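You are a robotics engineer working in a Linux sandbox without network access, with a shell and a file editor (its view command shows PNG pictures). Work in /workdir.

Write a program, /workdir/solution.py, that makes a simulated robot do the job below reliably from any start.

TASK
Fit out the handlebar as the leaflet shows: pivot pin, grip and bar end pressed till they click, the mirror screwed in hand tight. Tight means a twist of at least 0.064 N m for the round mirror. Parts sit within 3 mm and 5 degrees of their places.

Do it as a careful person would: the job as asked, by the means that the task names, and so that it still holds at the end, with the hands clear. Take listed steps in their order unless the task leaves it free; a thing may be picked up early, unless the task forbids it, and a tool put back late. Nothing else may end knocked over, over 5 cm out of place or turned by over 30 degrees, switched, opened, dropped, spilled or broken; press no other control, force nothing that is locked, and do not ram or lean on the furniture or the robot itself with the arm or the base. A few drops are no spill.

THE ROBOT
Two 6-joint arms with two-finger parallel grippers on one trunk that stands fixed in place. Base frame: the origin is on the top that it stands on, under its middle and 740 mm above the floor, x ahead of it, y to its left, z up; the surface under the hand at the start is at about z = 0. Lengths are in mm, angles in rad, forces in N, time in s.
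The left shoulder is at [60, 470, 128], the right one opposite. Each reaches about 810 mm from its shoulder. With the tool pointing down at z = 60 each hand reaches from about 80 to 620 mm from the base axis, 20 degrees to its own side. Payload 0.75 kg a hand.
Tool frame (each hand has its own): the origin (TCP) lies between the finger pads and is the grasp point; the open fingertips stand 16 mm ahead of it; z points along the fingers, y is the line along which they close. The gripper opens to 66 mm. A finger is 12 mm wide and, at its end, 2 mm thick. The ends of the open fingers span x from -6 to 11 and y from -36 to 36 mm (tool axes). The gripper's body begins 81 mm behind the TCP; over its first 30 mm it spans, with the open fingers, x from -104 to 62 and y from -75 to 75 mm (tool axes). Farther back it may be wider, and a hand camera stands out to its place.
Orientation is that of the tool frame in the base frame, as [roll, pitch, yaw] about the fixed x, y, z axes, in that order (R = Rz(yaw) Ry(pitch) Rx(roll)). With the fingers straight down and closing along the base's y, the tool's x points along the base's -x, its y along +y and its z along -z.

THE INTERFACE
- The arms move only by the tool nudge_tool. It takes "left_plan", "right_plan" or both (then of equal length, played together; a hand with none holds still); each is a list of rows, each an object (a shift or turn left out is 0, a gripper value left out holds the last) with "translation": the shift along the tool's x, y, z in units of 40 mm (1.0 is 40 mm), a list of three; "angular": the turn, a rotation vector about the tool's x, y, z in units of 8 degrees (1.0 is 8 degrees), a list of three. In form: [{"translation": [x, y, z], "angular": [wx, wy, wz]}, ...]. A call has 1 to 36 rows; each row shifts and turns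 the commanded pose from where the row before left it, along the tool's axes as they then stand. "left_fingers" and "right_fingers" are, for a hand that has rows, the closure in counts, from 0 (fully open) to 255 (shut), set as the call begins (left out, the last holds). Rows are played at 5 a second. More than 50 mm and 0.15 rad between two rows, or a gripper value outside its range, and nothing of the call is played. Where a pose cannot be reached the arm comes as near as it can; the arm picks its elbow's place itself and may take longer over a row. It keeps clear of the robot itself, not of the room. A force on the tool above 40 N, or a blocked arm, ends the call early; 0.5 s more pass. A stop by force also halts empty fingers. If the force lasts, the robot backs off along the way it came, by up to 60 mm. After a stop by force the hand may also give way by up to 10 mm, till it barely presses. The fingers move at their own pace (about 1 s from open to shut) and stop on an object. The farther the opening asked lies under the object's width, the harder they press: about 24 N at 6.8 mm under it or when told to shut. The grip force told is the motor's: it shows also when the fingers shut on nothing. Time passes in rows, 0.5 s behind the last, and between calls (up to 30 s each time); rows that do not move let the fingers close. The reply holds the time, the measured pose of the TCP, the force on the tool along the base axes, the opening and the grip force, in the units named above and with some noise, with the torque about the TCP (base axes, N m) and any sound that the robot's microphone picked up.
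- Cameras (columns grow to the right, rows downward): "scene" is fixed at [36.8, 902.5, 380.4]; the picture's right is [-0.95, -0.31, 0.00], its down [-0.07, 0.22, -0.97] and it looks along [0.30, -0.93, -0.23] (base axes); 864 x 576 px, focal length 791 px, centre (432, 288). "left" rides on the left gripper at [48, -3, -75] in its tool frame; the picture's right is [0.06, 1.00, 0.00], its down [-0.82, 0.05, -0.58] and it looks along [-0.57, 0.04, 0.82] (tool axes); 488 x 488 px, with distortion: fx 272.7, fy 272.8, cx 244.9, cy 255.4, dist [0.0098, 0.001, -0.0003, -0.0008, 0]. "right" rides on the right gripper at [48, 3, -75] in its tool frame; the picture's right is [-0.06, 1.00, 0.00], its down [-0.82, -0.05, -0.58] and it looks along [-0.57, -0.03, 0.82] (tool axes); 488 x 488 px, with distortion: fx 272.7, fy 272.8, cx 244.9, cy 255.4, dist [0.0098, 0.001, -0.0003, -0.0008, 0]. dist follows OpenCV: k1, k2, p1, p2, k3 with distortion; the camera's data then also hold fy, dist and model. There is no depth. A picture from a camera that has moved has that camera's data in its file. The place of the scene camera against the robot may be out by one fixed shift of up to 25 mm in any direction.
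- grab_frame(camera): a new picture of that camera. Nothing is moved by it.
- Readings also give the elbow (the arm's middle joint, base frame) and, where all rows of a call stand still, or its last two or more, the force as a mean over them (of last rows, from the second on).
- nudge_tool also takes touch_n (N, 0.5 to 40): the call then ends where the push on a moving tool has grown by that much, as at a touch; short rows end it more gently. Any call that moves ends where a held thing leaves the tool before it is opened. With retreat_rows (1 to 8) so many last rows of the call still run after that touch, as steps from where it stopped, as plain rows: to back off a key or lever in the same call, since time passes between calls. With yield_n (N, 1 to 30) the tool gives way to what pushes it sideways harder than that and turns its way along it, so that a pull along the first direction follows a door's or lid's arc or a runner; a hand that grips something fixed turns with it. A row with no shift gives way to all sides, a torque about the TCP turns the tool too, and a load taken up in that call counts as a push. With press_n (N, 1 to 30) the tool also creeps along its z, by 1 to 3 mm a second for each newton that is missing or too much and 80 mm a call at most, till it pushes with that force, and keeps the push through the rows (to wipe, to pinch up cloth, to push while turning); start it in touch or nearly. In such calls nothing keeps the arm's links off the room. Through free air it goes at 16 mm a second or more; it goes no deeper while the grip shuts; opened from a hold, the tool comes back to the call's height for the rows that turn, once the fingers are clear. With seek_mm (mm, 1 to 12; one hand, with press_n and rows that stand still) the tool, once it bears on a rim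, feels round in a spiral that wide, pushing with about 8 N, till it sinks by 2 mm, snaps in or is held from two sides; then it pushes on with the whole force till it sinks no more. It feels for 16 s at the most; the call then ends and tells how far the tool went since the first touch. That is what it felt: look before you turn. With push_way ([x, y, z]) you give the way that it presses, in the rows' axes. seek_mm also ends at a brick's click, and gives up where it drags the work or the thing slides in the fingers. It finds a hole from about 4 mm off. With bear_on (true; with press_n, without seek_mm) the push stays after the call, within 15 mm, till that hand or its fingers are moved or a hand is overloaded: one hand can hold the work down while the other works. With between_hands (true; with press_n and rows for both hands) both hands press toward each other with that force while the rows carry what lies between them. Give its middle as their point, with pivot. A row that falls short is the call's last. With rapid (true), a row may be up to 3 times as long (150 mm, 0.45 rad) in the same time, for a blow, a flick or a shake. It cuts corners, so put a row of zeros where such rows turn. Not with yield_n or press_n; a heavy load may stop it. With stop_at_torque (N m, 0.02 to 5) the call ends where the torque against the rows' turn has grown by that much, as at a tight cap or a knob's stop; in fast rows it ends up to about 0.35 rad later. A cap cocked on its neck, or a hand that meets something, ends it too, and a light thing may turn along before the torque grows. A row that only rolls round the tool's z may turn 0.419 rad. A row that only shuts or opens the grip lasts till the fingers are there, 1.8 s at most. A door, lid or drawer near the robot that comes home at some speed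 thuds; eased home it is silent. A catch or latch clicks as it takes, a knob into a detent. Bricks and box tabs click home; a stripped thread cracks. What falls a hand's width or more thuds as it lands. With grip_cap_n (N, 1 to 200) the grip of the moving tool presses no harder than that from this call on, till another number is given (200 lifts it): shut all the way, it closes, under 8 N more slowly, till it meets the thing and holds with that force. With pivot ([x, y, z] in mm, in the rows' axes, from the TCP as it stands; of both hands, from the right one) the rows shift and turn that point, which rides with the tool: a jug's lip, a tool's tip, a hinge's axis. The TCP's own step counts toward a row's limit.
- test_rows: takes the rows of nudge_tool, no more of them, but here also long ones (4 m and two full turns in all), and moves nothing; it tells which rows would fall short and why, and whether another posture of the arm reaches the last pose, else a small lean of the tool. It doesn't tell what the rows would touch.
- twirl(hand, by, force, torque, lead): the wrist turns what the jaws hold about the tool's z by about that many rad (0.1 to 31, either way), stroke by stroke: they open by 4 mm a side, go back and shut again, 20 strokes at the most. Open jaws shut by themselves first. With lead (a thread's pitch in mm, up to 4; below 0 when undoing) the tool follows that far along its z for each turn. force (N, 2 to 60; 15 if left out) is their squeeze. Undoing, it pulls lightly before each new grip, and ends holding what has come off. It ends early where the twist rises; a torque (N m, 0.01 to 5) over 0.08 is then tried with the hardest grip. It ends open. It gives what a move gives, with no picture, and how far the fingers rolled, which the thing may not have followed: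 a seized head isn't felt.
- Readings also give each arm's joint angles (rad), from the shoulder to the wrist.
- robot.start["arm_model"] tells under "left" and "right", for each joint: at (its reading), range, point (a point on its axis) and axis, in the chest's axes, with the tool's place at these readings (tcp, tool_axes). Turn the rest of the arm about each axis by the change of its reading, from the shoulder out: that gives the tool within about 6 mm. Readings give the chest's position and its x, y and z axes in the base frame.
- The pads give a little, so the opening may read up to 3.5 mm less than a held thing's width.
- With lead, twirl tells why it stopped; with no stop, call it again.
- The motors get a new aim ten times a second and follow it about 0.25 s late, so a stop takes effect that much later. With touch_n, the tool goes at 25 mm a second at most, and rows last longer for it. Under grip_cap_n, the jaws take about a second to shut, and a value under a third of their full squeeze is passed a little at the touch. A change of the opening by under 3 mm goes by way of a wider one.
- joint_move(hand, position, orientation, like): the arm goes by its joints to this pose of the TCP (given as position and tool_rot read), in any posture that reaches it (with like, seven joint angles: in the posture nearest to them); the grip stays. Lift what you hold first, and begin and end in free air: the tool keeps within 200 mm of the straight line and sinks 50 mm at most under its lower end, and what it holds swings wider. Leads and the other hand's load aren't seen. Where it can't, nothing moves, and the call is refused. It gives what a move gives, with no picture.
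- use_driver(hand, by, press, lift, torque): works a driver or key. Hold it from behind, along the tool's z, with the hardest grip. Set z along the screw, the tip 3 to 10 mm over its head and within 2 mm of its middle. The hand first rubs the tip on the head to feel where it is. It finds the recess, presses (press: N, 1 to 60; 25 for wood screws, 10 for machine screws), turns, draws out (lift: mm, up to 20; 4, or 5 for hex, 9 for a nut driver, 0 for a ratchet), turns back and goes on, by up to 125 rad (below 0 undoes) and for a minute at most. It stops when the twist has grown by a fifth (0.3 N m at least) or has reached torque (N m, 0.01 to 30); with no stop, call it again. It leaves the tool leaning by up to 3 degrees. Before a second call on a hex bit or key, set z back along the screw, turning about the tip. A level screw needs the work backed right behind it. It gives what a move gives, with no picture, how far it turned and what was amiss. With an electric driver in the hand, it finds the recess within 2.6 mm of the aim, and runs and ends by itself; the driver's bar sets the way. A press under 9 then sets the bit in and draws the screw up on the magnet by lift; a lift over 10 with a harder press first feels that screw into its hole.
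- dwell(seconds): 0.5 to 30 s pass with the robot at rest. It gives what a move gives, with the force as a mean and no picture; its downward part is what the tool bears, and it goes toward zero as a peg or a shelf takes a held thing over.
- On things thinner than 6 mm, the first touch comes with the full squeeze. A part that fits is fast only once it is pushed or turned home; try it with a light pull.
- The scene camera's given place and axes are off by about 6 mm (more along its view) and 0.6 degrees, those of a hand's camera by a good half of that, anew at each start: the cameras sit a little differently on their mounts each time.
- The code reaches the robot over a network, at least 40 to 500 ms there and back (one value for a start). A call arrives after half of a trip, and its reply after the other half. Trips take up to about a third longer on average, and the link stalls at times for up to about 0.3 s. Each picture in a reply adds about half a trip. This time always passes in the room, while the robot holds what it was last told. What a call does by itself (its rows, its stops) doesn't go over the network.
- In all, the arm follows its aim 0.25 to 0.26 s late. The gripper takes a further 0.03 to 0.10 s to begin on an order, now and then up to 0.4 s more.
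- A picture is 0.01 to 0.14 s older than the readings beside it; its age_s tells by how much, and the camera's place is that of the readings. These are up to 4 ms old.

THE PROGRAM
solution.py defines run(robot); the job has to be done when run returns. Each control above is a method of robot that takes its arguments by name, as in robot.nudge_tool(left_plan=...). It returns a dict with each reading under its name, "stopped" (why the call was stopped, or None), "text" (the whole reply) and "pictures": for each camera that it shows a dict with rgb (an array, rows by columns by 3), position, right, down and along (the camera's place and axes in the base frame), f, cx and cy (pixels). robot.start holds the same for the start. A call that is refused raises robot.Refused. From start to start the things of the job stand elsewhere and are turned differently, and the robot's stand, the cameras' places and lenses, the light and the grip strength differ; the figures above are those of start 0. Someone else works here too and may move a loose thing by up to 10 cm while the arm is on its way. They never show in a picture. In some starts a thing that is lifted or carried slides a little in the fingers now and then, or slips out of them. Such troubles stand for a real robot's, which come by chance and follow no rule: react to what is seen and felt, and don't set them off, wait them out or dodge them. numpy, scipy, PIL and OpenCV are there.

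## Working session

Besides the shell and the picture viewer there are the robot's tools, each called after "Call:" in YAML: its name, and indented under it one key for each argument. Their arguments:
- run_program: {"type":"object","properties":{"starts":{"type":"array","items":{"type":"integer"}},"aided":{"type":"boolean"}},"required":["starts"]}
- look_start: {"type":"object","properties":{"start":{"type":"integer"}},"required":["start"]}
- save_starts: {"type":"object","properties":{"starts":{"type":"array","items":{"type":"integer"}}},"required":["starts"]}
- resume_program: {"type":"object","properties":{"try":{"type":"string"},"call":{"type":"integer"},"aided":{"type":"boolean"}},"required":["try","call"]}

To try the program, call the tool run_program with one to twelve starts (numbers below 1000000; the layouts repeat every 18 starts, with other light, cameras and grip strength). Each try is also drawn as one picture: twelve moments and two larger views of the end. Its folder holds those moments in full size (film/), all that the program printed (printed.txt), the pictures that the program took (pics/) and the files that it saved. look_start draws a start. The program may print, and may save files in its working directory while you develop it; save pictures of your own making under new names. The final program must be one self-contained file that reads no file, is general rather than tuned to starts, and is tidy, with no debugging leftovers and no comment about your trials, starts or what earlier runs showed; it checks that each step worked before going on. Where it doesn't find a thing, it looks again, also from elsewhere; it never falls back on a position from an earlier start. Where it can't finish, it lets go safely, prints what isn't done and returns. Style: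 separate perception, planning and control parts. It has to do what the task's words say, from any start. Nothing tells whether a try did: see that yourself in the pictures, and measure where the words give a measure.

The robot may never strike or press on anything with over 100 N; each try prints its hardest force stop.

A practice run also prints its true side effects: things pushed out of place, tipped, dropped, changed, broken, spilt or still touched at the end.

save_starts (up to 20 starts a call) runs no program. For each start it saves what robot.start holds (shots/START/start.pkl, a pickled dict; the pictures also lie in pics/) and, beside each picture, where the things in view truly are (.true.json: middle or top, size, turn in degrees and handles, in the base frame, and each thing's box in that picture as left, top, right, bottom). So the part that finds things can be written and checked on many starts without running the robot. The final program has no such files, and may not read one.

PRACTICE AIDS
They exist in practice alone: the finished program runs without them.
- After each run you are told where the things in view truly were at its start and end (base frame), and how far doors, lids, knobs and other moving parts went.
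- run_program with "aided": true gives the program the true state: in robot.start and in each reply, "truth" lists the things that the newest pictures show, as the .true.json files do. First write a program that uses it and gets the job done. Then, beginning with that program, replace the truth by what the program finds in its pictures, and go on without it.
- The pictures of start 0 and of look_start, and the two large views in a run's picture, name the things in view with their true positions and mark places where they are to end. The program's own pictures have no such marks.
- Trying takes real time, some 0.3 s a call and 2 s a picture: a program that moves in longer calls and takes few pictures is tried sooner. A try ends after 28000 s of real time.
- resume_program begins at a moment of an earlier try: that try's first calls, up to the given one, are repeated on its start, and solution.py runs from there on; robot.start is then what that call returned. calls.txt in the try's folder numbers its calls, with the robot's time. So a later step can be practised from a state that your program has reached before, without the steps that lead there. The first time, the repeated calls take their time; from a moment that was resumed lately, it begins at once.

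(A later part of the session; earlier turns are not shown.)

```bash
cd /workdir && cat build.sh && wc -l src/*.py dev/*.py && cat src/a_geometry.py src/b_shapes.py
```

```text
#!/bin/bash
# ./build.sh            -> final solution.py from src/
# ./build.sh dev/x.py   -> src + dev hooks + that experiment
cd /workdir
cat src/*.py > solution.py
if [ -n "$1" ]; then cat dev/hooks.py "$@" >> solution.py; fi
python -c "import ast;ast.parse(open('solution.py').read())" && wc -l solution.py
   198 src/a_geometry.py
   155 src/b_shapes.py
    77 src/b_tarm.py
   310 src/c_vision.py
   200 src/d_world.py
   274 src/f_plan.py
   186 src/g_control.py
   129 src/h_skills.py
    24 dev/arm_err.py
    34 dev/base0.py
    48 dev/cal_parts.py
    24 dev/cal_stub.py
    73 dev/calib.py
   112 dev/explore6.py
    77 dev/hooks.py
    67 dev/k0.py
    33 dev/kin0.py
    45 dev/lib.py
    14 dev/sheet.py
    28 dev/x1.py
  2108 total
"""Fit out a handlebar: lever, pivot pin, thrust ring, throttle tube, grip, bar end, mirror.

Lengths are in mm and angles in rad unless a name says otherwise. Poses are 4 x 4 matrices.
"""
import functools
import itertools
from dataclasses import dataclass, field

import cv2
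import numpy as np
from scipy.optimize import least_squares
from scipy.spatial import ConvexHull
from scipy.spatial.transform import Rotation

# ======================================================================================
# Geometry
# ======================================================================================

DEG = np.pi / 180
EX, EY, EZ = np.eye(3)


def rotation(vector):
    return cv2.Rodrigues(np.asarray(vector, float).reshape(3, 1))[0]


def rotation_vector(matrix):
    return Rotation.from_matrix(matrix[:3, :3]).as_rotvec()


def pose(position=(0, 0, 0), turn=None):
    matrix = np.eye(4)
    matrix[:3, 3] = position
    if turn is not None:
        matrix[:3, :3] = turn
    return matrix


def shift(x=0.0, y=0.0, z=0.0):
    return pose((x, y, z))


def spin(axis, angle):
    return pose(turn=rotation(np.asarray(axis) * angle))


def flat_pose(x, y, yaw, z=0.0):
    return pose((x, y, z), rotation(EZ * yaw))


def yaw_of(matrix):
    return np.arctan2(matrix[1, 0], matrix[0, 0])


def inverse(matrix):
    return pose(-matrix[:3, :3].T @ matrix[:3, 3], matrix[:3, :3].T)


def place(matrix, points):
    return np.asarray(points, float) @ matrix[:3, :3].T + matrix[:3, 3]


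def step_pose(step):
    """The pose of a six-vector: a shift and a rotation vector."""
    return pose(step[:3], rotation(step[3:]))


def step_between(first, second):
    """The six-vector that leads from one pose to another, in the axes of the first."""
    relative = inverse(first) @ second
    return np.r_[relative[:3, 3], rotation_vector(relative)]


def blend(first, second, share):
    return first @ step_pose(step_between(first, second) * share)


def unit(vector):
    return np.asarray(vector, float) / np.linalg.norm(vector)


def wrap(angle):
    return (angle + np.pi) % (2 * np.pi) - np.pi


def turn_between(first, second):
    """The least rotation that takes one direction to another."""
    axis = np.cross(first, second)
    sine = np.linalg.norm(axis)
    return rotation(axis * np.arctan2(sine, np.dot(first, second)) / max(sine, 1e-12))


def spread(shifts, turns_deg):
    """A pose covariance from standard deviations along and about the axes."""
    return np.diag(np.r_[np.ones(3) * shifts, np.ones(3) * turns_deg * DEG] ** 2)


def carrier(frame):
    """The matrix that takes a small step of some frame to the step of a frame placed within it."""
    turn, (x, y, z) = frame[:3, :3].T, frame[:3, 3]
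    change = np.zeros((6, 6))
    change[:3, :3] = change[3:, 3:] = turn
    change[:3, 3:] = turn @ np.array([[0, z, -y], [-z, 0, x], [y, -x, 0]])
    return change


def carried(covariance, frame):
    return carrier(frame) @ covariance @ carrier(frame).T


class Piece:
    """A convex solid of one paint. Trust is the weight of its edges in a fit."""

    def __init__(self, points, paint, trust=1.0, creases=True):
        self.points, self.paint, self.trust = np.array(points, float), paint, trust
        hull = ConvexHull(self.points)
        self.planes = hull.equations[np.unique(hull.equations.round(5), axis=0, return_index=True)[1]]
        self.low, self.high = self.points.min(0), self.points.max(0)
        self.centre = (self.low + self.high) / 2
        self.radius = np.linalg.norm(self.points - self.centre, axis=1).max()
        face = np.repeat(np.arange(len(hull.simplices)), 3)
        other = hull.neighbors.ravel()
        ends = hull.simplices[:, [[1, 2], [0, 2], [0, 1]]].reshape(-1, 2)
        first, second = hull.equations[face], hull.equations[other]
        bend = np.sum(first[:, :3] * second[:, :3], axis=1)
        keep = (face < other) & (bend < 0.99999)
        self.ends, self.first, self.second = ends[keep], first[keep], second[keep]
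        self.crease = (bend[keep] < 0.6) & creases

    def depth(self, points):
        """How far points lie outside (above 0) or inside (below 0)."""
        return (points @ self.planes[:, :3].T + self.planes[:, 3]).max(axis=1)

    def hides(self, eye, points, grow):
        """Which points cannot be seen from the eye, with the solid grown by a margin."""
        rays = points - eye
        share = np.clip(rays @ (self.centre - eye) / np.sum(rays ** 2, axis=1), 0, 1)
        near = np.linalg.norm(eye + rays * share[:, None] - self.centre, axis=1) < self.radius + grow + 1
        if not near.any():
            return near
        start = self.planes[:, :3] @ eye + self.planes[:, 3] - grow
        slope = rays[near] @ self.planes[:, :3].T
        cut = -start / np.where(np.abs(slope) < 1e-9, 1e-9, slope)
        enter = np.where(slope < 0, cut, 0).max(axis=1, initial=0)
        leave = np.where(slope >= 0, cut, 1).min(axis=1, initial=1)
        near[near] = enter < leave
        return near


def box(x, y, z, paint, bevel=0.0, **options):
    corners = np.array(list(itertools.product(x, y, z)), float)
    if bevel:
        inward = -np.sign(corners - corners.mean(0)) * bevel
        corners = np.vstack([corners + inward * (1 - axis) for axis in np.eye(3)])
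    return Piece(corners, paint, **options)


def lathe(axis, profile, paint, at=(0, 0, 0), sides=32, **options):
    """A solid of revolution about x, y or z (0, 1, 2) from (height, radius) pairs."""
    points = []
    for height, radius in profile:
        angles = np.arange(sides if radius else 1) * 2 * np.pi / sides
        ring = np.c_[np.full(len(angles), height), radius * np.cos(angles), radius * np.sin(angles)]
        points.append(np.roll(ring, axis, axis=1))
    return Piece(np.vstack(points) + at, paint, **options)


def rod(axis, start, end, radius, paint, **options):
    return lathe(axis, [(start, radius), (end, radius)], paint, **options)


def hole(axis, height, side, radius, **options):
    """The mouth of a bore, as a flat mark on the face that looks to one side (1 or -1)."""
    return lathe(axis, [(height + 0.02 * side, radius), (height + 0.06 * side, 0)], None, **options)


def prism(outline, z, paint, **options):
    return Piece([(x, y, height) for x, y in outline for height in z], paint, **options)


def ball(centre, radius, paint, **options):
    profile = [(-radius * np.cos(a), radius * np.sin(a)) for a in np.linspace(0, np.pi, 11)[1:-1]]
    return lathe(0, [(-radius, 0)] + profile + [(radius, 0)], paint, at=centre, sides=20,
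                 creases=False, **options)


def bent_rod(path, width, height, paint, **options):
    """Pieces of an oval rod along a path in the plane z = 0; width and height are half axes."""
    path = np.c_[np.array(path, float), np.zeros(len(path))]
    along = np.diff(path, axis=0)
    along /= np.linalg.norm(along, axis=1)[:, None]
    across = np.cross(EZ, np.vstack([along[:1], along[:-1] + along[1:], along[-1:]]))
    angles = np.arange(20)[:, None] * np.pi / 10
    rings = [point + unit(side) * w * np.cos(angles) + EZ * h * np.sin(angles)
             for point, side, w, h in zip(path, across, width, height)]
    return [Piece(np.vstack(pair), paint, creases=False, **options) for pair in zip(rings, rings[1:])]


# ======================================================================================
# The things of the job
# ======================================================================================
# Stub frame: origin under the middle of the plate, x along the bar to its free end, y to the
# lever's side. Each part is drawn the way round that it sits on the stub.

BAR_Z, BAR_END, BAR_RADIUS = 85.7, 100.3, 11.0
BOSS = np.array([-74.0, 0.0, 113.3])
PIN_HOLE = np.array([-72.05, 36.1, 95.9])
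BOARD_TOP = 8.7


def stub_shape():
    bar = (0, 0, BAR_Z)
    bolts = [lathe(2, [(105.7, 5.7), (110.1, 5.7)], "brass", at=(-119.1, y, 0), sides=6, trust=0.3)
             for y in (-13, 13)]
    return bolts + [
        box((-140, 140), (-60, 60), (0, 14), "navy"),
        box((-134.9, -103.3), (-19.7, 19.7), (14, 105.7), "navy", bevel=1.2),
        rod(0, -103.3, -87.6, 10.5, "steel", at=bar, trust=0.3),
        rod(0, -26, 68.8, 10.5, "steel", at=bar, trust=0.5),
        rod(0, 68.8, BAR_END, 9.9, "steel", at=bar, trust=0.5),
        box((-87.6, -60.3), (-16.5, 26.4), (70.2, 99.6), "black", bevel=1.2),
        rod(2, 99.6, BOSS[2], 9.45, "black", at=BOSS * (1, 1, 0)),
        hole(2, BOSS[2], 1, 4.2, at=BOSS * (1, 1, 0)),
        box((-88, -58.2), (26.4, 48), (89.9, 95.9), "black"),
        box((-88, -58.2), (26.4, 48), (75.5, 81.2), "black"),
        box((-88, -81.7), (26.4, 48), (81.2, 89.9), "black"),
        hole(2, PIN_HOLE[2], 1, 3.05, at=PIN_HOLE * (1, 1, 0)),
        lathe(0, [(-56, 20.85), (-53.15, 23.7), (-28.85, 23.7), (-26, 20.85)], "black", at=bar),
        box((-48.9, -33), (-12.1, 3.9), (108, 113.5), "red", bevel=1),
        rod(1, -27.5, -22, 4.9, "yellow", at=(-41, 0, 82.2))]


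def lever_shape():
    path = [(30.1, 13.3), (49.4, 22.3), (75.6, 22.6), (110.3, 19.7), (141.4, 24.8)]
    return [box((-8.8, 13.8), (-9.8, 9.8), (-3.9, 3.9), "steel"),
            hole(2, 3.9, 1, 3.2), hole(2, -3.9, -1, 3.2),
            prism([(13.8, -5), (33.9, 10.1), (28.2, 16.3), (13.8, 9.6)], (-3.5, 3.5), "steel"),
            *bent_rod(path, [4.0] * 5, [5.5] * 5, "steel"),
            ball((148, 26, 0), 7.8, "steel")]


def pin_shape():
    return [rod(2, -16.5, 4.4, 2.9, "brass", trust=0.5),
            lathe(2, [(4.4, 6.4), (15.8, 6.4), (16.5, 5.7)], "brass")]


def ring_shape():
    return [rod(0, -2.5, 2.5, 18, "blue"), hole(0, 2.5, 1, 12.4), hole(0, -2.5, -1, 12.4)]


def tube_shape():
    return [rod(0, -59.5, -54.6, 19, "cream"), rod(0, -54.6, 59.5, 13.5, "cream"),
            hole(0, -59.5, -1, 11.4), hole(0, 59.5, 1, 11.4)]


def grip_shape():
    return [rod(0, -59, -55.6, 21.8, "black"), rod(0, -55.6, 52, 17.1, "black"),
            rod(0, 52, 56.1, 18, "mint"), rod(0, 56.1, 59, 16.9, "black"),
            hole(0, -59, -1, 13.8), hole(0, 59, 1, 13.8)]


def bar_end_shape():
    return [lathe(0, [(-28, 6.5), (-25.6, 8.04), (0, 8.04)], "black"), rod(0, 0, 5.2, 10.9, "steel"),
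            lathe(0, [(5.2, 15.4), (22.8, 15.4), (28, 11.1)], "red")]


def mirror_shape():
    """The origin is the tip of the thread; the glass looks along -y."""
    head = (0, 0, 123)
    return [lathe(1, [(-5, 42), (3, 42), (12, 22)], "black", at=head, sides=48),
            hole(1, -5, -1, 39, at=head, sides=48),
            rod(2, 20, 81, 4, "steel", trust=0.5),
            lathe(2, [(10, 8), (20, 8)], "steel", sides=6, trust=0.5),
            rod(2, 0, 10, 4, "steel", trust=0.5)]


def block(x, y, half_x, half_y, top, **options):
    return box((x - half_x, x + half_x), (y - half_y, y + half_y), (BOARD_TOP, top), "wood", **options)


def board_shape(blocks):
    return [box((-110, 110), (-140, 140), (0, BOARD_TOP), "board")] + blocks


def lever_board_shape():
    return board_shape([block(0, 85.3, 13.4, 13.4, 22.2), block(-66.3, -24.9, 13.8, 13.8, 20.1),
                        block(25, 0, 6.8, 12.9, 19.5), block(40, -95, 6, 6, 33)])


def grip_board_shape():
    cradles = [(-35, -20, 15), (35, -20, 15), (-35, 65, 18), (35, 65, 18), (22, -95, 11), (56, -95, 15)]
    return board_shape([block(x, y, 4, half, 22, trust=0) for x, y, half in cradles]
                       + [block(-60, -95, 7, 15, 21, trust=0)])


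def leaflet_shape():
    """The sloping sheet and its prop; the origin is the middle of its lower edge, x points away."""
    return [Piece([(x, y, z) for x, z in ((0, 0), (150, 265), (193, 0)) for y in (-210, 210)], "paper")]


def robot_stand_shape():
    feet = [rod(2, 0, 100, 105, "black", at=(60, y, 0), sides=12, trust=0) for y in (-470, 470)]
    return feet + [rod(2, 0, 700, 60, "black", sides=12, trust=0)]


ARM_LINK = [rod(2, -35, 335, 45, "black", sides=12, trust=0)]


@functools.lru_cache(maxsize=None)
def gripper_shape(width):
    """The fingers at a whole number of millimetres of opening, and the body behind them."""
    wedge = [(8.6, -0.1, 16), (8.6, 1.8, 16), (-1.3, -0.1, 16), (-1.3, 1.8, 16),
             (-25.1, 6.5, -50), (-25.1, 20, -50), (19, 6, -37), (20.2, 26.1, -40.7)]
    root = [(x, y, z) for x, z in ((-25, -50), (21, -38), (26, -44), (28, -52), (26, -80), (-25, -80))
            for y in (6.5, 29)]
    pieces = [box((-32, 32), (-75, 75), (-110, -78), "black", trust=0),
              box((-104, 32), (-28, 28), (-220, -105), "black", trust=0)]
    for side in (-1, 1):
        for points, trust in ((wedge, 1), (root, 0)):
            pieces.append(Piece((np.array(points) + EY * width / 2) * (1, side, 1), "black",
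                                trust=trust, creases=False))
    return pieces


@dataclass(eq=False)
class Kind:
    """A sort of thing. A part has a seat on the stub and comes off it along its axis."""
    name: str
    shape: list
    seat: np.ndarray = None
    axis: np.ndarray = None
    round: bool = False


STUB = Kind("handlebar stub", stub_shape())
LEVER_BOARD = Kind("lever board", lever_board_shape())
GRIP_BOARD = Kind("grip board", grip_board_shape())
LEAFLET = Kind("leaflet", leaflet_shape())
STAND = Kind("robot stand", robot_stand_shape())
LEVER = Kind("brake lever", lever_shape(), shift(*PIN_HOLE[:2], 85.55), EY)
PIN = Kind("pivot pin", pin_shape(), shift(*PIN_HOLE - 4.4 * EZ), EZ, True)
RING = Kind("thrust ring", ring_shape(), shift(-23.5, 0, BAR_Z), EX, True)
TUBE = Kind("throttle tube", tube_shape(), shift(38.5, 0, BAR_Z), EX, True)
GRIP = Kind("hand grip", grip_shape(), shift(43, 0, BAR_Z), EX, True)
PLUG = Kind("bar end", bar_end_shape(), shift(BAR_END, 0, BAR_Z), EX, True)
MIRROR = Kind("mirror", mirror_shape(), shift(*BOSS - 10 * EZ), EZ)
PARTS = (LEVER, PIN, RING, TUBE, GRIP, PLUG, MIRROR)

HOLDERS = {RING: (GRIP_BOARD, shift(-60, -95, 30)), TUBE: (GRIP_BOARD, shift(-0.5, -20, 31)),
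           GRIP: (GRIP_BOARD, shift(-1, 65, 35)), PLUG: (GRIP_BOARD, shift(42, -95, 29)),
           MIRROR: (LEVER_BOARD, shift(0, 85.3, 12))}
```

```bash
cd /workdir && cat src/b_tarm.py src/c_vision.py
```

```text
# ======================================================================================
# The arms' kinematics
# ======================================================================================

SHOULDERS = {"left": np.array([60.0, 470, 128]), "right": np.array([60.0, -470, 128])}
UPPER_ARM, ELBOW_OFFSET = np.hypot(300, 59.55), np.arctan2(59.55, 300)
FOREARM, WRIST_TO_TOOL = 300.0, 199.7
JOINT_LOW = np.array([-2.6, -1.3, 0.47, -2.4, 0.3, -2.92])
JOINT_HIGH = np.array([2.6, 1.1, 2.85, 2.4, 2.08, 2.92])


def turns_about(axis, angles):
    first, second = (axis + 1) % 3, (axis + 2) % 3
    turns = np.zeros(np.shape(angles) + (3, 3))
    turns[..., axis, axis] = 1
    turns[..., first, first] = turns[..., second, second] = np.cos(angles)
    turns[..., second, first] = np.sin(angles)
    turns[..., first, second] = -np.sin(angles)
    return turns


@dataclass
class Posture:
    """Where an arm is for one or many sets of joint angles."""
    tool: np.ndarray
    elbow: np.ndarray
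    wrist: np.ndarray
    axes: list


def posture(side, joints):
    q = np.moveaxis(np.asarray(joints), -1, 0)
    waist = turns_about(2, q[0])
    elbow = SHOULDERS[side] + UPPER_ARM * (waist @ turns_about(1, q[1] + ELBOW_OFFSET))[..., 2]
    forearm = waist @ turns_about(1, q[1] + q[2]) @ turns_about(2, q[3])
    wrist = elbow + FOREARM * forearm[..., 2]
    hand = forearm @ turns_about(1, q[4]) @ turns_about(2, q[5])
    tool = np.tile(np.eye(4), wrist.shape[:-1] + (1, 1))
    tool[..., :3, :3], tool[..., :3, 3] = hand, wrist + WRIST_TO_TOOL * hand[..., 2]
    axes = [waist[..., 2], waist[..., 1], waist[..., 1], forearm[..., 2], forearm[..., 1], hand[..., 2]]
    return Posture(tool, elbow, wrist, axes)


def jacobian(side, joints, point=None):
    """Shift of a point (the TCP if none is given) and turn of the tool per joint, in base axes."""
    arm = posture(side, joints)
    point = arm.tool[:3, 3] if point is None else point
    pivots = np.array([SHOULDERS[side]] * 2 + [arm.elbow] + [arm.wrist] * 3)
    return np.c_[np.cross(arm.axes, point - pivots), arm.axes].T


def solve_joints(side, tools):
    """The elbow-up joint angles for one or many tool poses; out of reach, the arm is straight."""
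    reach = tools[..., :3, 3] - WRIST_TO_TOOL * tools[..., :3, 2] - SHOULDERS[side]
    x, y, z = np.moveaxis(reach, -1, 0)
    cosine = np.clip((x * x + y * y + z * z - UPPER_ARM ** 2 - FOREARM ** 2) / (2 * UPPER_ARM * FOREARM), -1, 1)
    waist, bend = np.arctan2(y, x), np.arccos(cosine)
    lift = np.arctan2(np.hypot(x, y), z) - np.arctan2(FOREARM * np.sin(bend), UPPER_ARM + FOREARM * cosine)
    hand = turns_about(1, -lift - bend) @ turns_about(2, -waist) @ tools[..., :3, :3]
    return np.stack([waist, lift - ELBOW_OFFSET, bend + ELBOW_OFFSET,
                     np.arctan2(hand[..., 1, 2], hand[..., 0, 2]), np.arccos(np.clip(hand[..., 2, 2], -1, 1)),
                     np.arctan2(hand[..., 2, 1], -hand[..., 2, 0])], axis=-1)


def joint_room(joints):
    """How far the joints are from the nearest of their working limits."""
    return np.minimum(joints - JOINT_LOW, JOINT_HIGH - joints).min(axis=-1)


def arm_solids(side, tool, width):
    """The gripper and the links of an arm, as shapes and their poses."""
    links = posture(side, solve_joints(side, tool))
    joints = (SHOULDERS[side], links.elbow), (links.elbow, links.wrist)
    return [(gripper_shape(round(width)), tool)] + [
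        (ARM_LINK, pose(start, turn_between(EZ, unit(end - start)))) for start, end in joints]




# ======================================================================================
# Perception: pictures and the fitting of shapes to their edges
# ======================================================================================

# Ranges of log(red / green), log(blue / green) and log(brightness / the mat's) for each paint.
MAT_COLOUR = np.array([95.0, 126.0, 109.0])
PAINTS = {"mat": [(-0.33, -0.2), (-0.19, -0.08), (-0.7, 0.2)],
          "navy": [(-0.32, -0.15), (0.11, 0.3), (-1.1, 0.2)],
          "blue": [(-0.45, -0.18), (0.32, 0.55), (-0.4, 0.5)],
          "red": [(0.5, 1.15), (-0.15, 0.0), (-0.7, 0.3)],
          "mint": [(-0.47, -0.32), (-0.17, -0.08), (0.15, 0.6)],
          "brass": [(-0.15, 0.1), (-0.42, -0.24), (-0.6, 0.6)],
          "wood": [(0.13, 0.23), (-0.42, -0.22), (-0.9, 0.45)],
          "cream": [(-0.03, 0.05), (-0.11, 0.03), (0.2, 0.9)],
          "board": [(-0.01, 0.05), (-0.13, -0.04), (0.0, 0.8)],
          "paper": [(-0.03, 0.04), (-0.05, 0.05), (0.3, 0.95)],
          "steel": [(-0.08, 0.05), (-0.11, 0.05), (-0.2, 0.9)],
          "black": [(-0.12, 0.05), (-0.08, 0.1), (-3.0, -0.2)]}
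PAINT_SLACK = (0.04, 0.04, 0.12)
TELLING_PAINTS = ("blue", "red", "brass", "black", "cream")


def paint_odds(colours, paint):
    """How well balanced colours agree with a paint, from 0 to 1."""
    red, green, blue = (np.log(colours[..., i] + 8) for i in range(3))
    values = red - green, blue - green, np.log((colours.mean(axis=-1) + 8) / (MAT_COLOUR.mean() + 8))
    excess = sum(((value - np.clip(value, *limits)) / slack) ** 2
                 for value, limits, slack in zip(values, PAINTS[paint], PAINT_SLACK))
    return np.exp(-0.5 * excess).astype(np.float32)


def colour_balance(picture):
    """The gains that give the green mat its standard colour."""
    colours = cv2.blur(picture["rgb"], (5, 5))[::3, ::3].reshape(-1, 3).astype(float)
    red, green, blue = colours.T
    mat = colours[(green > 1.15 * red) & (green > 1.08 * blue) & (green > 40)]
    if len(mat) < 300:
        return np.ones(3)
    return MAT_COLOUR / np.median(mat[mat[:, 1] >= np.median(mat[:, 1])], axis=0)


def hidden_from(eye, points, covers, grow=1.2):
    """Which points lie behind one of the covering solids."""
    result = np.zeros(len(points), bool)
    for shape, where in covers:
        back = inverse(where)
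        local_eye, local = place(back, eye), place(back, points)
        for piece in shape:
            if piece.paint:
                result |= piece.hides(local_eye, local, grow)
    return result


class View:
    """One picture, the pose of its camera in the base frame, and what hides parts of it."""

    def __init__(self, picture, camera, covers=(), balance=(1, 1, 1)):
        self.rgb = picture["rgb"].astype(np.float32) * np.float32(balance)
        self.smooth = cv2.GaussianBlur(self.rgb, (0, 0), 0.7)
        self.focal = np.array([picture["f"], picture.get("fy", picture["f"])])
        self.middle = np.array([picture["cx"], picture["cy"]]) - 0.5
        self.lens = np.array(picture.get("dist", np.zeros(5)), float)
        self.size = np.array(self.rgb.shape[1::-1])
        self.camera, self.covers = camera, list(covers)
        self._directions, self._paints = {}, {}

    def project(self, points):
        """Pixels of points given in the camera's frame."""
        depth = np.maximum(points[..., 2], 5.0)
        x, y = np.clip(points[..., 0] / depth, -3, 3), np.clip(points[..., 1] / depth, -3, 3)
        k1, k2, p1, p2, k3 = self.lens
        r2 = np.minimum(x * x + y * y, 2.0)
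        gain = 1 + r2 * (k1 + r2 * (k2 + r2 * k3))
        bent = [x * gain + 2 * p1 * x * y + p2 * (r2 + 2 * x * x),
                y * gain + 2 * p2 * x * y + p1 * (r2 + 2 * y * y)]
        return np.stack(bent, axis=-1) * self.focal + self.middle

    def pixels(self, points):
        return self.project(place(inverse(self.camera), points))

    def rays(self, pixels):
        """Directions in the base frame through pixels."""
        matrix = np.array([[self.focal[0], 0, self.middle[0]], [0, self.focal[1], self.middle[1]], EZ])
        flat = cv2.undistortPoints(np.asarray(pixels, float).reshape(-1, 1, 2), matrix, self.lens)[:, 0]
        return np.c_[flat, np.ones(len(flat))] @ self.camera[:3, :3].T

    def on_level(self, pixels, z):
        rays, eye = self.rays(pixels), self.camera[:3, 3]
        return eye + rays * ((z - eye[2]) / np.minimum(rays[:, 2], -0.02))[:, None]

    def inside(self, pixels, margin=3):
        return np.all((pixels > margin) & (pixels < self.size - 1 - margin), axis=-1)

    def hidden(self, points):
        return hidden_from(self.camera[:3, 3], points, self.covers)

    @staticmethod
    def sample(image, pixels):
        pixels = pixels.astype(np.float32)
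        return cv2.remap(image, pixels[..., 0], pixels[..., 1], cv2.INTER_LINEAR,
                         borderMode=cv2.BORDER_CONSTANT)

    def painted(self, paint):
        if paint not in self._paints:
            self._paints[paint] = paint_odds(self.smooth, paint)
        return self._paints[paint]

    def directions(self, blur):
        """The edge field: the doubled angle of the colour gradient, saturating with contrast."""
        if not self._directions:
            image = np.log(cv2.GaussianBlur(self.rgb, (0, 0), 1.0) + 25)
            gx, gy = (cv2.Sobel(image, -1, dx, 1 - dx, scale=0.125) for dx in (1, 0))
            xx, yy, xy = (gx * gx).sum(2), (gy * gy).sum(2), (gx * gy).sum(2)
            self._directions[0] = np.dstack([xx - yy, 2 * xy]) / (xx + yy + 0.003)[..., None]
        if blur not in self._directions:
            self._directions[blur] = cv2.GaussianBlur(self._directions[0], (0, 0), blur)
        return self._directions[blur]


@dataclass
class Outline:
    """Points on the visible edges of a shape, in the shape's frame."""
    points: np.ndarray
    tangents: np.ndarray
    trust: np.ndarray
    piece: np.ndarray
    source: np.ndarray

    def __getitem__(self, index):
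        return Outline(*(values[index] for values in vars(self).values()))

    def __len__(self):
        return len(self.points)


def outline(shape, where, view, spacing=4.0):
    """Samples the edges of a shape that a view shows, about every so many pixels."""
    to_camera = inverse(view.camera) @ where
    eye = inverse(to_camera)[:3, 3]
    rows = [np.zeros((0, 11))]
    for index, piece in enumerate(shape):
        if not piece.trust:
            continue
        first, second = (faces[:, :3] @ eye + faces[:, 3] > 0 for faces in (piece.first, piece.second))
        ends = piece.ends[(first != second) | (piece.crease & first)]
        if not len(ends):
            continue
        start, end = piece.points[ends[:, 0]], piece.points[ends[:, 1]]
        sight = (start + end) / 2 - eye
        lengths = np.linalg.norm(np.cross(end - start, sight), axis=1) / np.sum(sight ** 2, axis=1)
        marks = np.cumsum(lengths) * view.focal[0]
        step = min(spacing, marks[-1] / 12)
        at = np.arange(step / 2, marks[-1], step)
        edge = np.searchsorted(marks, at)
        share = 1 - (marks[edge] - at) / (lengths[edge] * view.focal[0])
        along = (end - start)[edge]
        rows.append(np.c_[start[edge] + along * share[:, None], along / np.linalg.norm(along, axis=1)[:, None],
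                          np.full(len(at), piece.trust), np.full(len(at), index), ends[edge], share])
    rows = np.vstack(rows)
    found = Outline(rows[:, :3], rows[:, 3:6], rows[:, 6], rows[:, 7].astype(int), rows[:, 8:])
    local = place(to_camera, found.points)
    found = found[(local[:, 2] > 20) & view.inside(view.project(local))]
    seen = ~view.hidden(place(where, found.points))
    sight = eye - found.points
    lifted = found.points + 0.3 * sight / np.linalg.norm(sight, axis=1)[:, None]
    for index, piece in enumerate(shape):
        if piece.paint:
            seen &= ~piece.hides(eye, lifted, -0.1) | (found.piece == index)
    return found[seen]


def edge_normals(view, to_camera, edges):
    pixels = view.project(place(to_camera, edges.points))
    along = view.project(place(to_camera, edges.points + 0.1 * edges.tangents)) - pixels
    along /= np.linalg.norm(along, axis=1)[:, None] + 1e-9
    return pixels, np.c_[-along[:, 1], along[:, 0]]


def edge_peaks(view, pixels, normals, reach):
    """Offsets and strengths of the colour edges on a short line across each sample."""
    offsets = np.arange(-reach - 1, reach + 1.01, 0.5)
    line = pixels[:, None] + normals[:, None] * offsets[:, None]
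    along = np.c_[normals[:, 1], -normals[:, 0]][:, None]
    profile = sum(view.sample(view.smooth, line + along * side) for side in (-1.3, 0, 1.3)) / 3
    slope = np.linalg.norm(profile[:, 3:] - profile[:, :-3], axis=2) / 1.5
    level = (profile[:, 3:] + profile[:, :-3]).mean(axis=2) / 2 + 25
    before, middle, after = slope[:, :-2], slope[:, 1:-1], slope[:, 2:]
    peak = (middle > before) & (middle >= after)
    fine = 0.25 * (before - after) / np.minimum(before - 2 * middle + after, -1e-6)
    contrast = (middle / level[:, 1:-1]) ** 2
    strength = np.where(peak, contrast / (contrast + 0.06 ** 2), 0)
    best = np.argsort(-strength, axis=1)[:, :4]
    where = offsets[1:-4] + 0.75 + np.clip(fine, -0.5, 0.5)
    return np.take_along_axis(where, best, 1), np.take_along_axis(strength, best, 1)


@dataclass
class Fit:
    """A fitted pose, its covariance in its own axes, and how well the picture bears it out."""
    pose: np.ndarray
    covariance: np.ndarray
    support: float = 0.0
    count: int = 0
    information: np.ndarray = field(default_factory=lambda: np.zeros((6, 6)))


def field_scores(view, edges, poses, blur):
    """How well the edge field follows an outline at each of many poses."""
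    to_camera = inverse(view.camera) @ poses
    turns = to_camera[:, :3, :3].transpose(0, 2, 1)
    local = edges.points @ turns + to_camera[:, None, :3, 3]
    heading = edges.tangents @ turns
    tx, ty = (heading[..., i] * local[..., 2] - heading[..., 2] * local[..., i] for i in (0, 1))
    seen = view.sample(view.directions(blur), view.project(local))
    match = (seen[..., 0] * (ty * ty - tx * tx) - seen[..., 1] * 2 * tx * ty) / (tx * tx + ty * ty + 1e-9)
    return match @ edges.trust / edges.trust.sum()


def step_poses(steps):
    poses = np.tile(np.eye(4), (len(steps), 1, 1))
    poses[:, :3, :3], poses[:, :3, 3] = Rotation.from_rotvec(steps[:, 3:]).as_matrix(), steps[:, :3]
    return poses


def search_pose(shape, view, guess, covariance):
    """Coarse alignment: a population of poses drawn round the guess closes in on the edge field."""
    edges = outline(shape, guess, view, 6.0)
    if len(edges) < 8:
        return guess
    edges = edges[::len(edges) // 200 + 1]
    random, weights = np.random.default_rng(0), np.linalg.inv(covariance)
    elite = np.zeros((1, 6))
    steps = random.multivariate_normal(np.zeros(6), covariance, 1500, method="cholesky")
    for blur, scale in ((3, 0.5), (3, 0.35), (2, 0.25), (2, 0.15), (1, 0.1), (1, 0.05), (1, 0)):
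        steps = np.vstack([elite, steps])
        scores = field_scores(view, edges, guess @ step_poses(steps), blur)
        scores -= 0.002 * np.sum(steps @ weights * steps, axis=1)
        elite = steps[np.argsort(-scores)[:25]]
        around = 0.3 * np.cov(elite.T) + 0.5 * scale ** 2 * covariance + 1e-9 * covariance
        steps = np.repeat(elite, 16, 0) + random.multivariate_normal(np.zeros(6), around, 400, method="eigh")
    return guess @ step_pose(elite[0])


def match_edges(shape, view, where, reach):
    """The outline at a pose, the nearby edges, and how each sample moves with the pose."""
    edges = outline(shape, where, view)
    to_camera = inverse(view.camera) @ where
    pixels, normals = edge_normals(view, to_camera, edges)
    if len(edges) < 8:
        return None
    moved = [view.project(place(to_camera, edges.points + 0.01 * axis)) - pixels for axis in np.eye(3)]
    pull = np.stack([np.sum(step * normals, axis=1) for step in moved], axis=1) / 0.01
    offsets, strengths = edge_peaks(view, pixels, normals, reach)
    for index, piece in enumerate(shape):
        own = edges.piece == index
        if piece.paint in TELLING_PAINTS and own.any():
            found = pixels[own, None] + normals[own, None] * offsets[own, :, None]
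            inward = np.sign(np.sum((view.project(place(to_camera, piece.centre)) - pixels[own]) * normals[own], 1))
            inner = found + (normals[own] * inward[:, None] * 1.8)[:, None]
            strengths[own] *= 0.2 + 0.8 * view.sample(view.painted(piece.paint), inner)
    return edges, np.c_[pull, np.cross(edges.points, pull)], offsets, strengths


def soft_match(offsets, strengths, expected, width):
    """Each sample's most likely edge offset and the belief in it."""
    misses = offsets - expected[:, None]
    odds = strengths * np.exp(-0.5 * (misses / width) ** 2)
    total = odds.sum(axis=1)
    return np.sum(odds * offsets, axis=1) / (total + 1e-9), total / (total + 0.25)


def fit_pose(shape, view, guess, covariance, search=True):
    """Fits a shape to a view, starting from a guess with that covariance."""
    where = search_pose(shape, view, guess, covariance) if search else guess
    prior = np.linalg.inv(covariance)
    for reach, widths in ((6, (2.5, 2, 1.5, 1.2)), (4, (1.2, 1, 0.8)), (3, (0.8, 0.7, 0.7))):
        matches = match_edges(shape, view, where, reach)
        if matches is None:
            return Fit(guess, covariance)
        edges, slopes, offsets, strengths = matches
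        step, back = np.zeros(6), step_between(where, guess)
        for width in widths:
            target, belief = soft_match(offsets, strengths, slopes @ step, width)
            weighted = slopes.T * (belief * edges.trust / (width + 0.3) ** 2)
            information = weighted @ slopes
            step = np.linalg.solve(information + prior, weighted @ target + prior @ back)
        where = where @ step_pose(step)
    support = np.average(belief, weights=edges.trust) / 0.8
    return Fit(where, np.linalg.inv(information + prior), support, len(edges), information)


def best_fit(shape, view, guess, covariance):
    """Fits from the guess, and also by a search where the guess may be some pixels off."""
    fit = fit_pose(shape, view, guess, covariance, search=False)
    corners = np.vstack([piece.points[::len(piece.points) // 4] for piece in shape])
    pixels = view.pixels(place(guess, corners))
    shown = view.inside(pixels, -50)
    if not shown.any():
        return fit
    moved = [view.pixels(place(guess @ step_pose(step), corners[shown])) for step in np.linalg.cholesky(covariance).T]
    doubt = np.sqrt(np.sum(np.square(moved - pixels[shown]), axis=(0, 2))).mean()
    if doubt > 2.5 or (doubt > 1 and fit.support < 0.7):
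        other = fit_pose(shape, view, guess, covariance)
        if other.support > fit.support + 0.01:
            return other
    return fit
```

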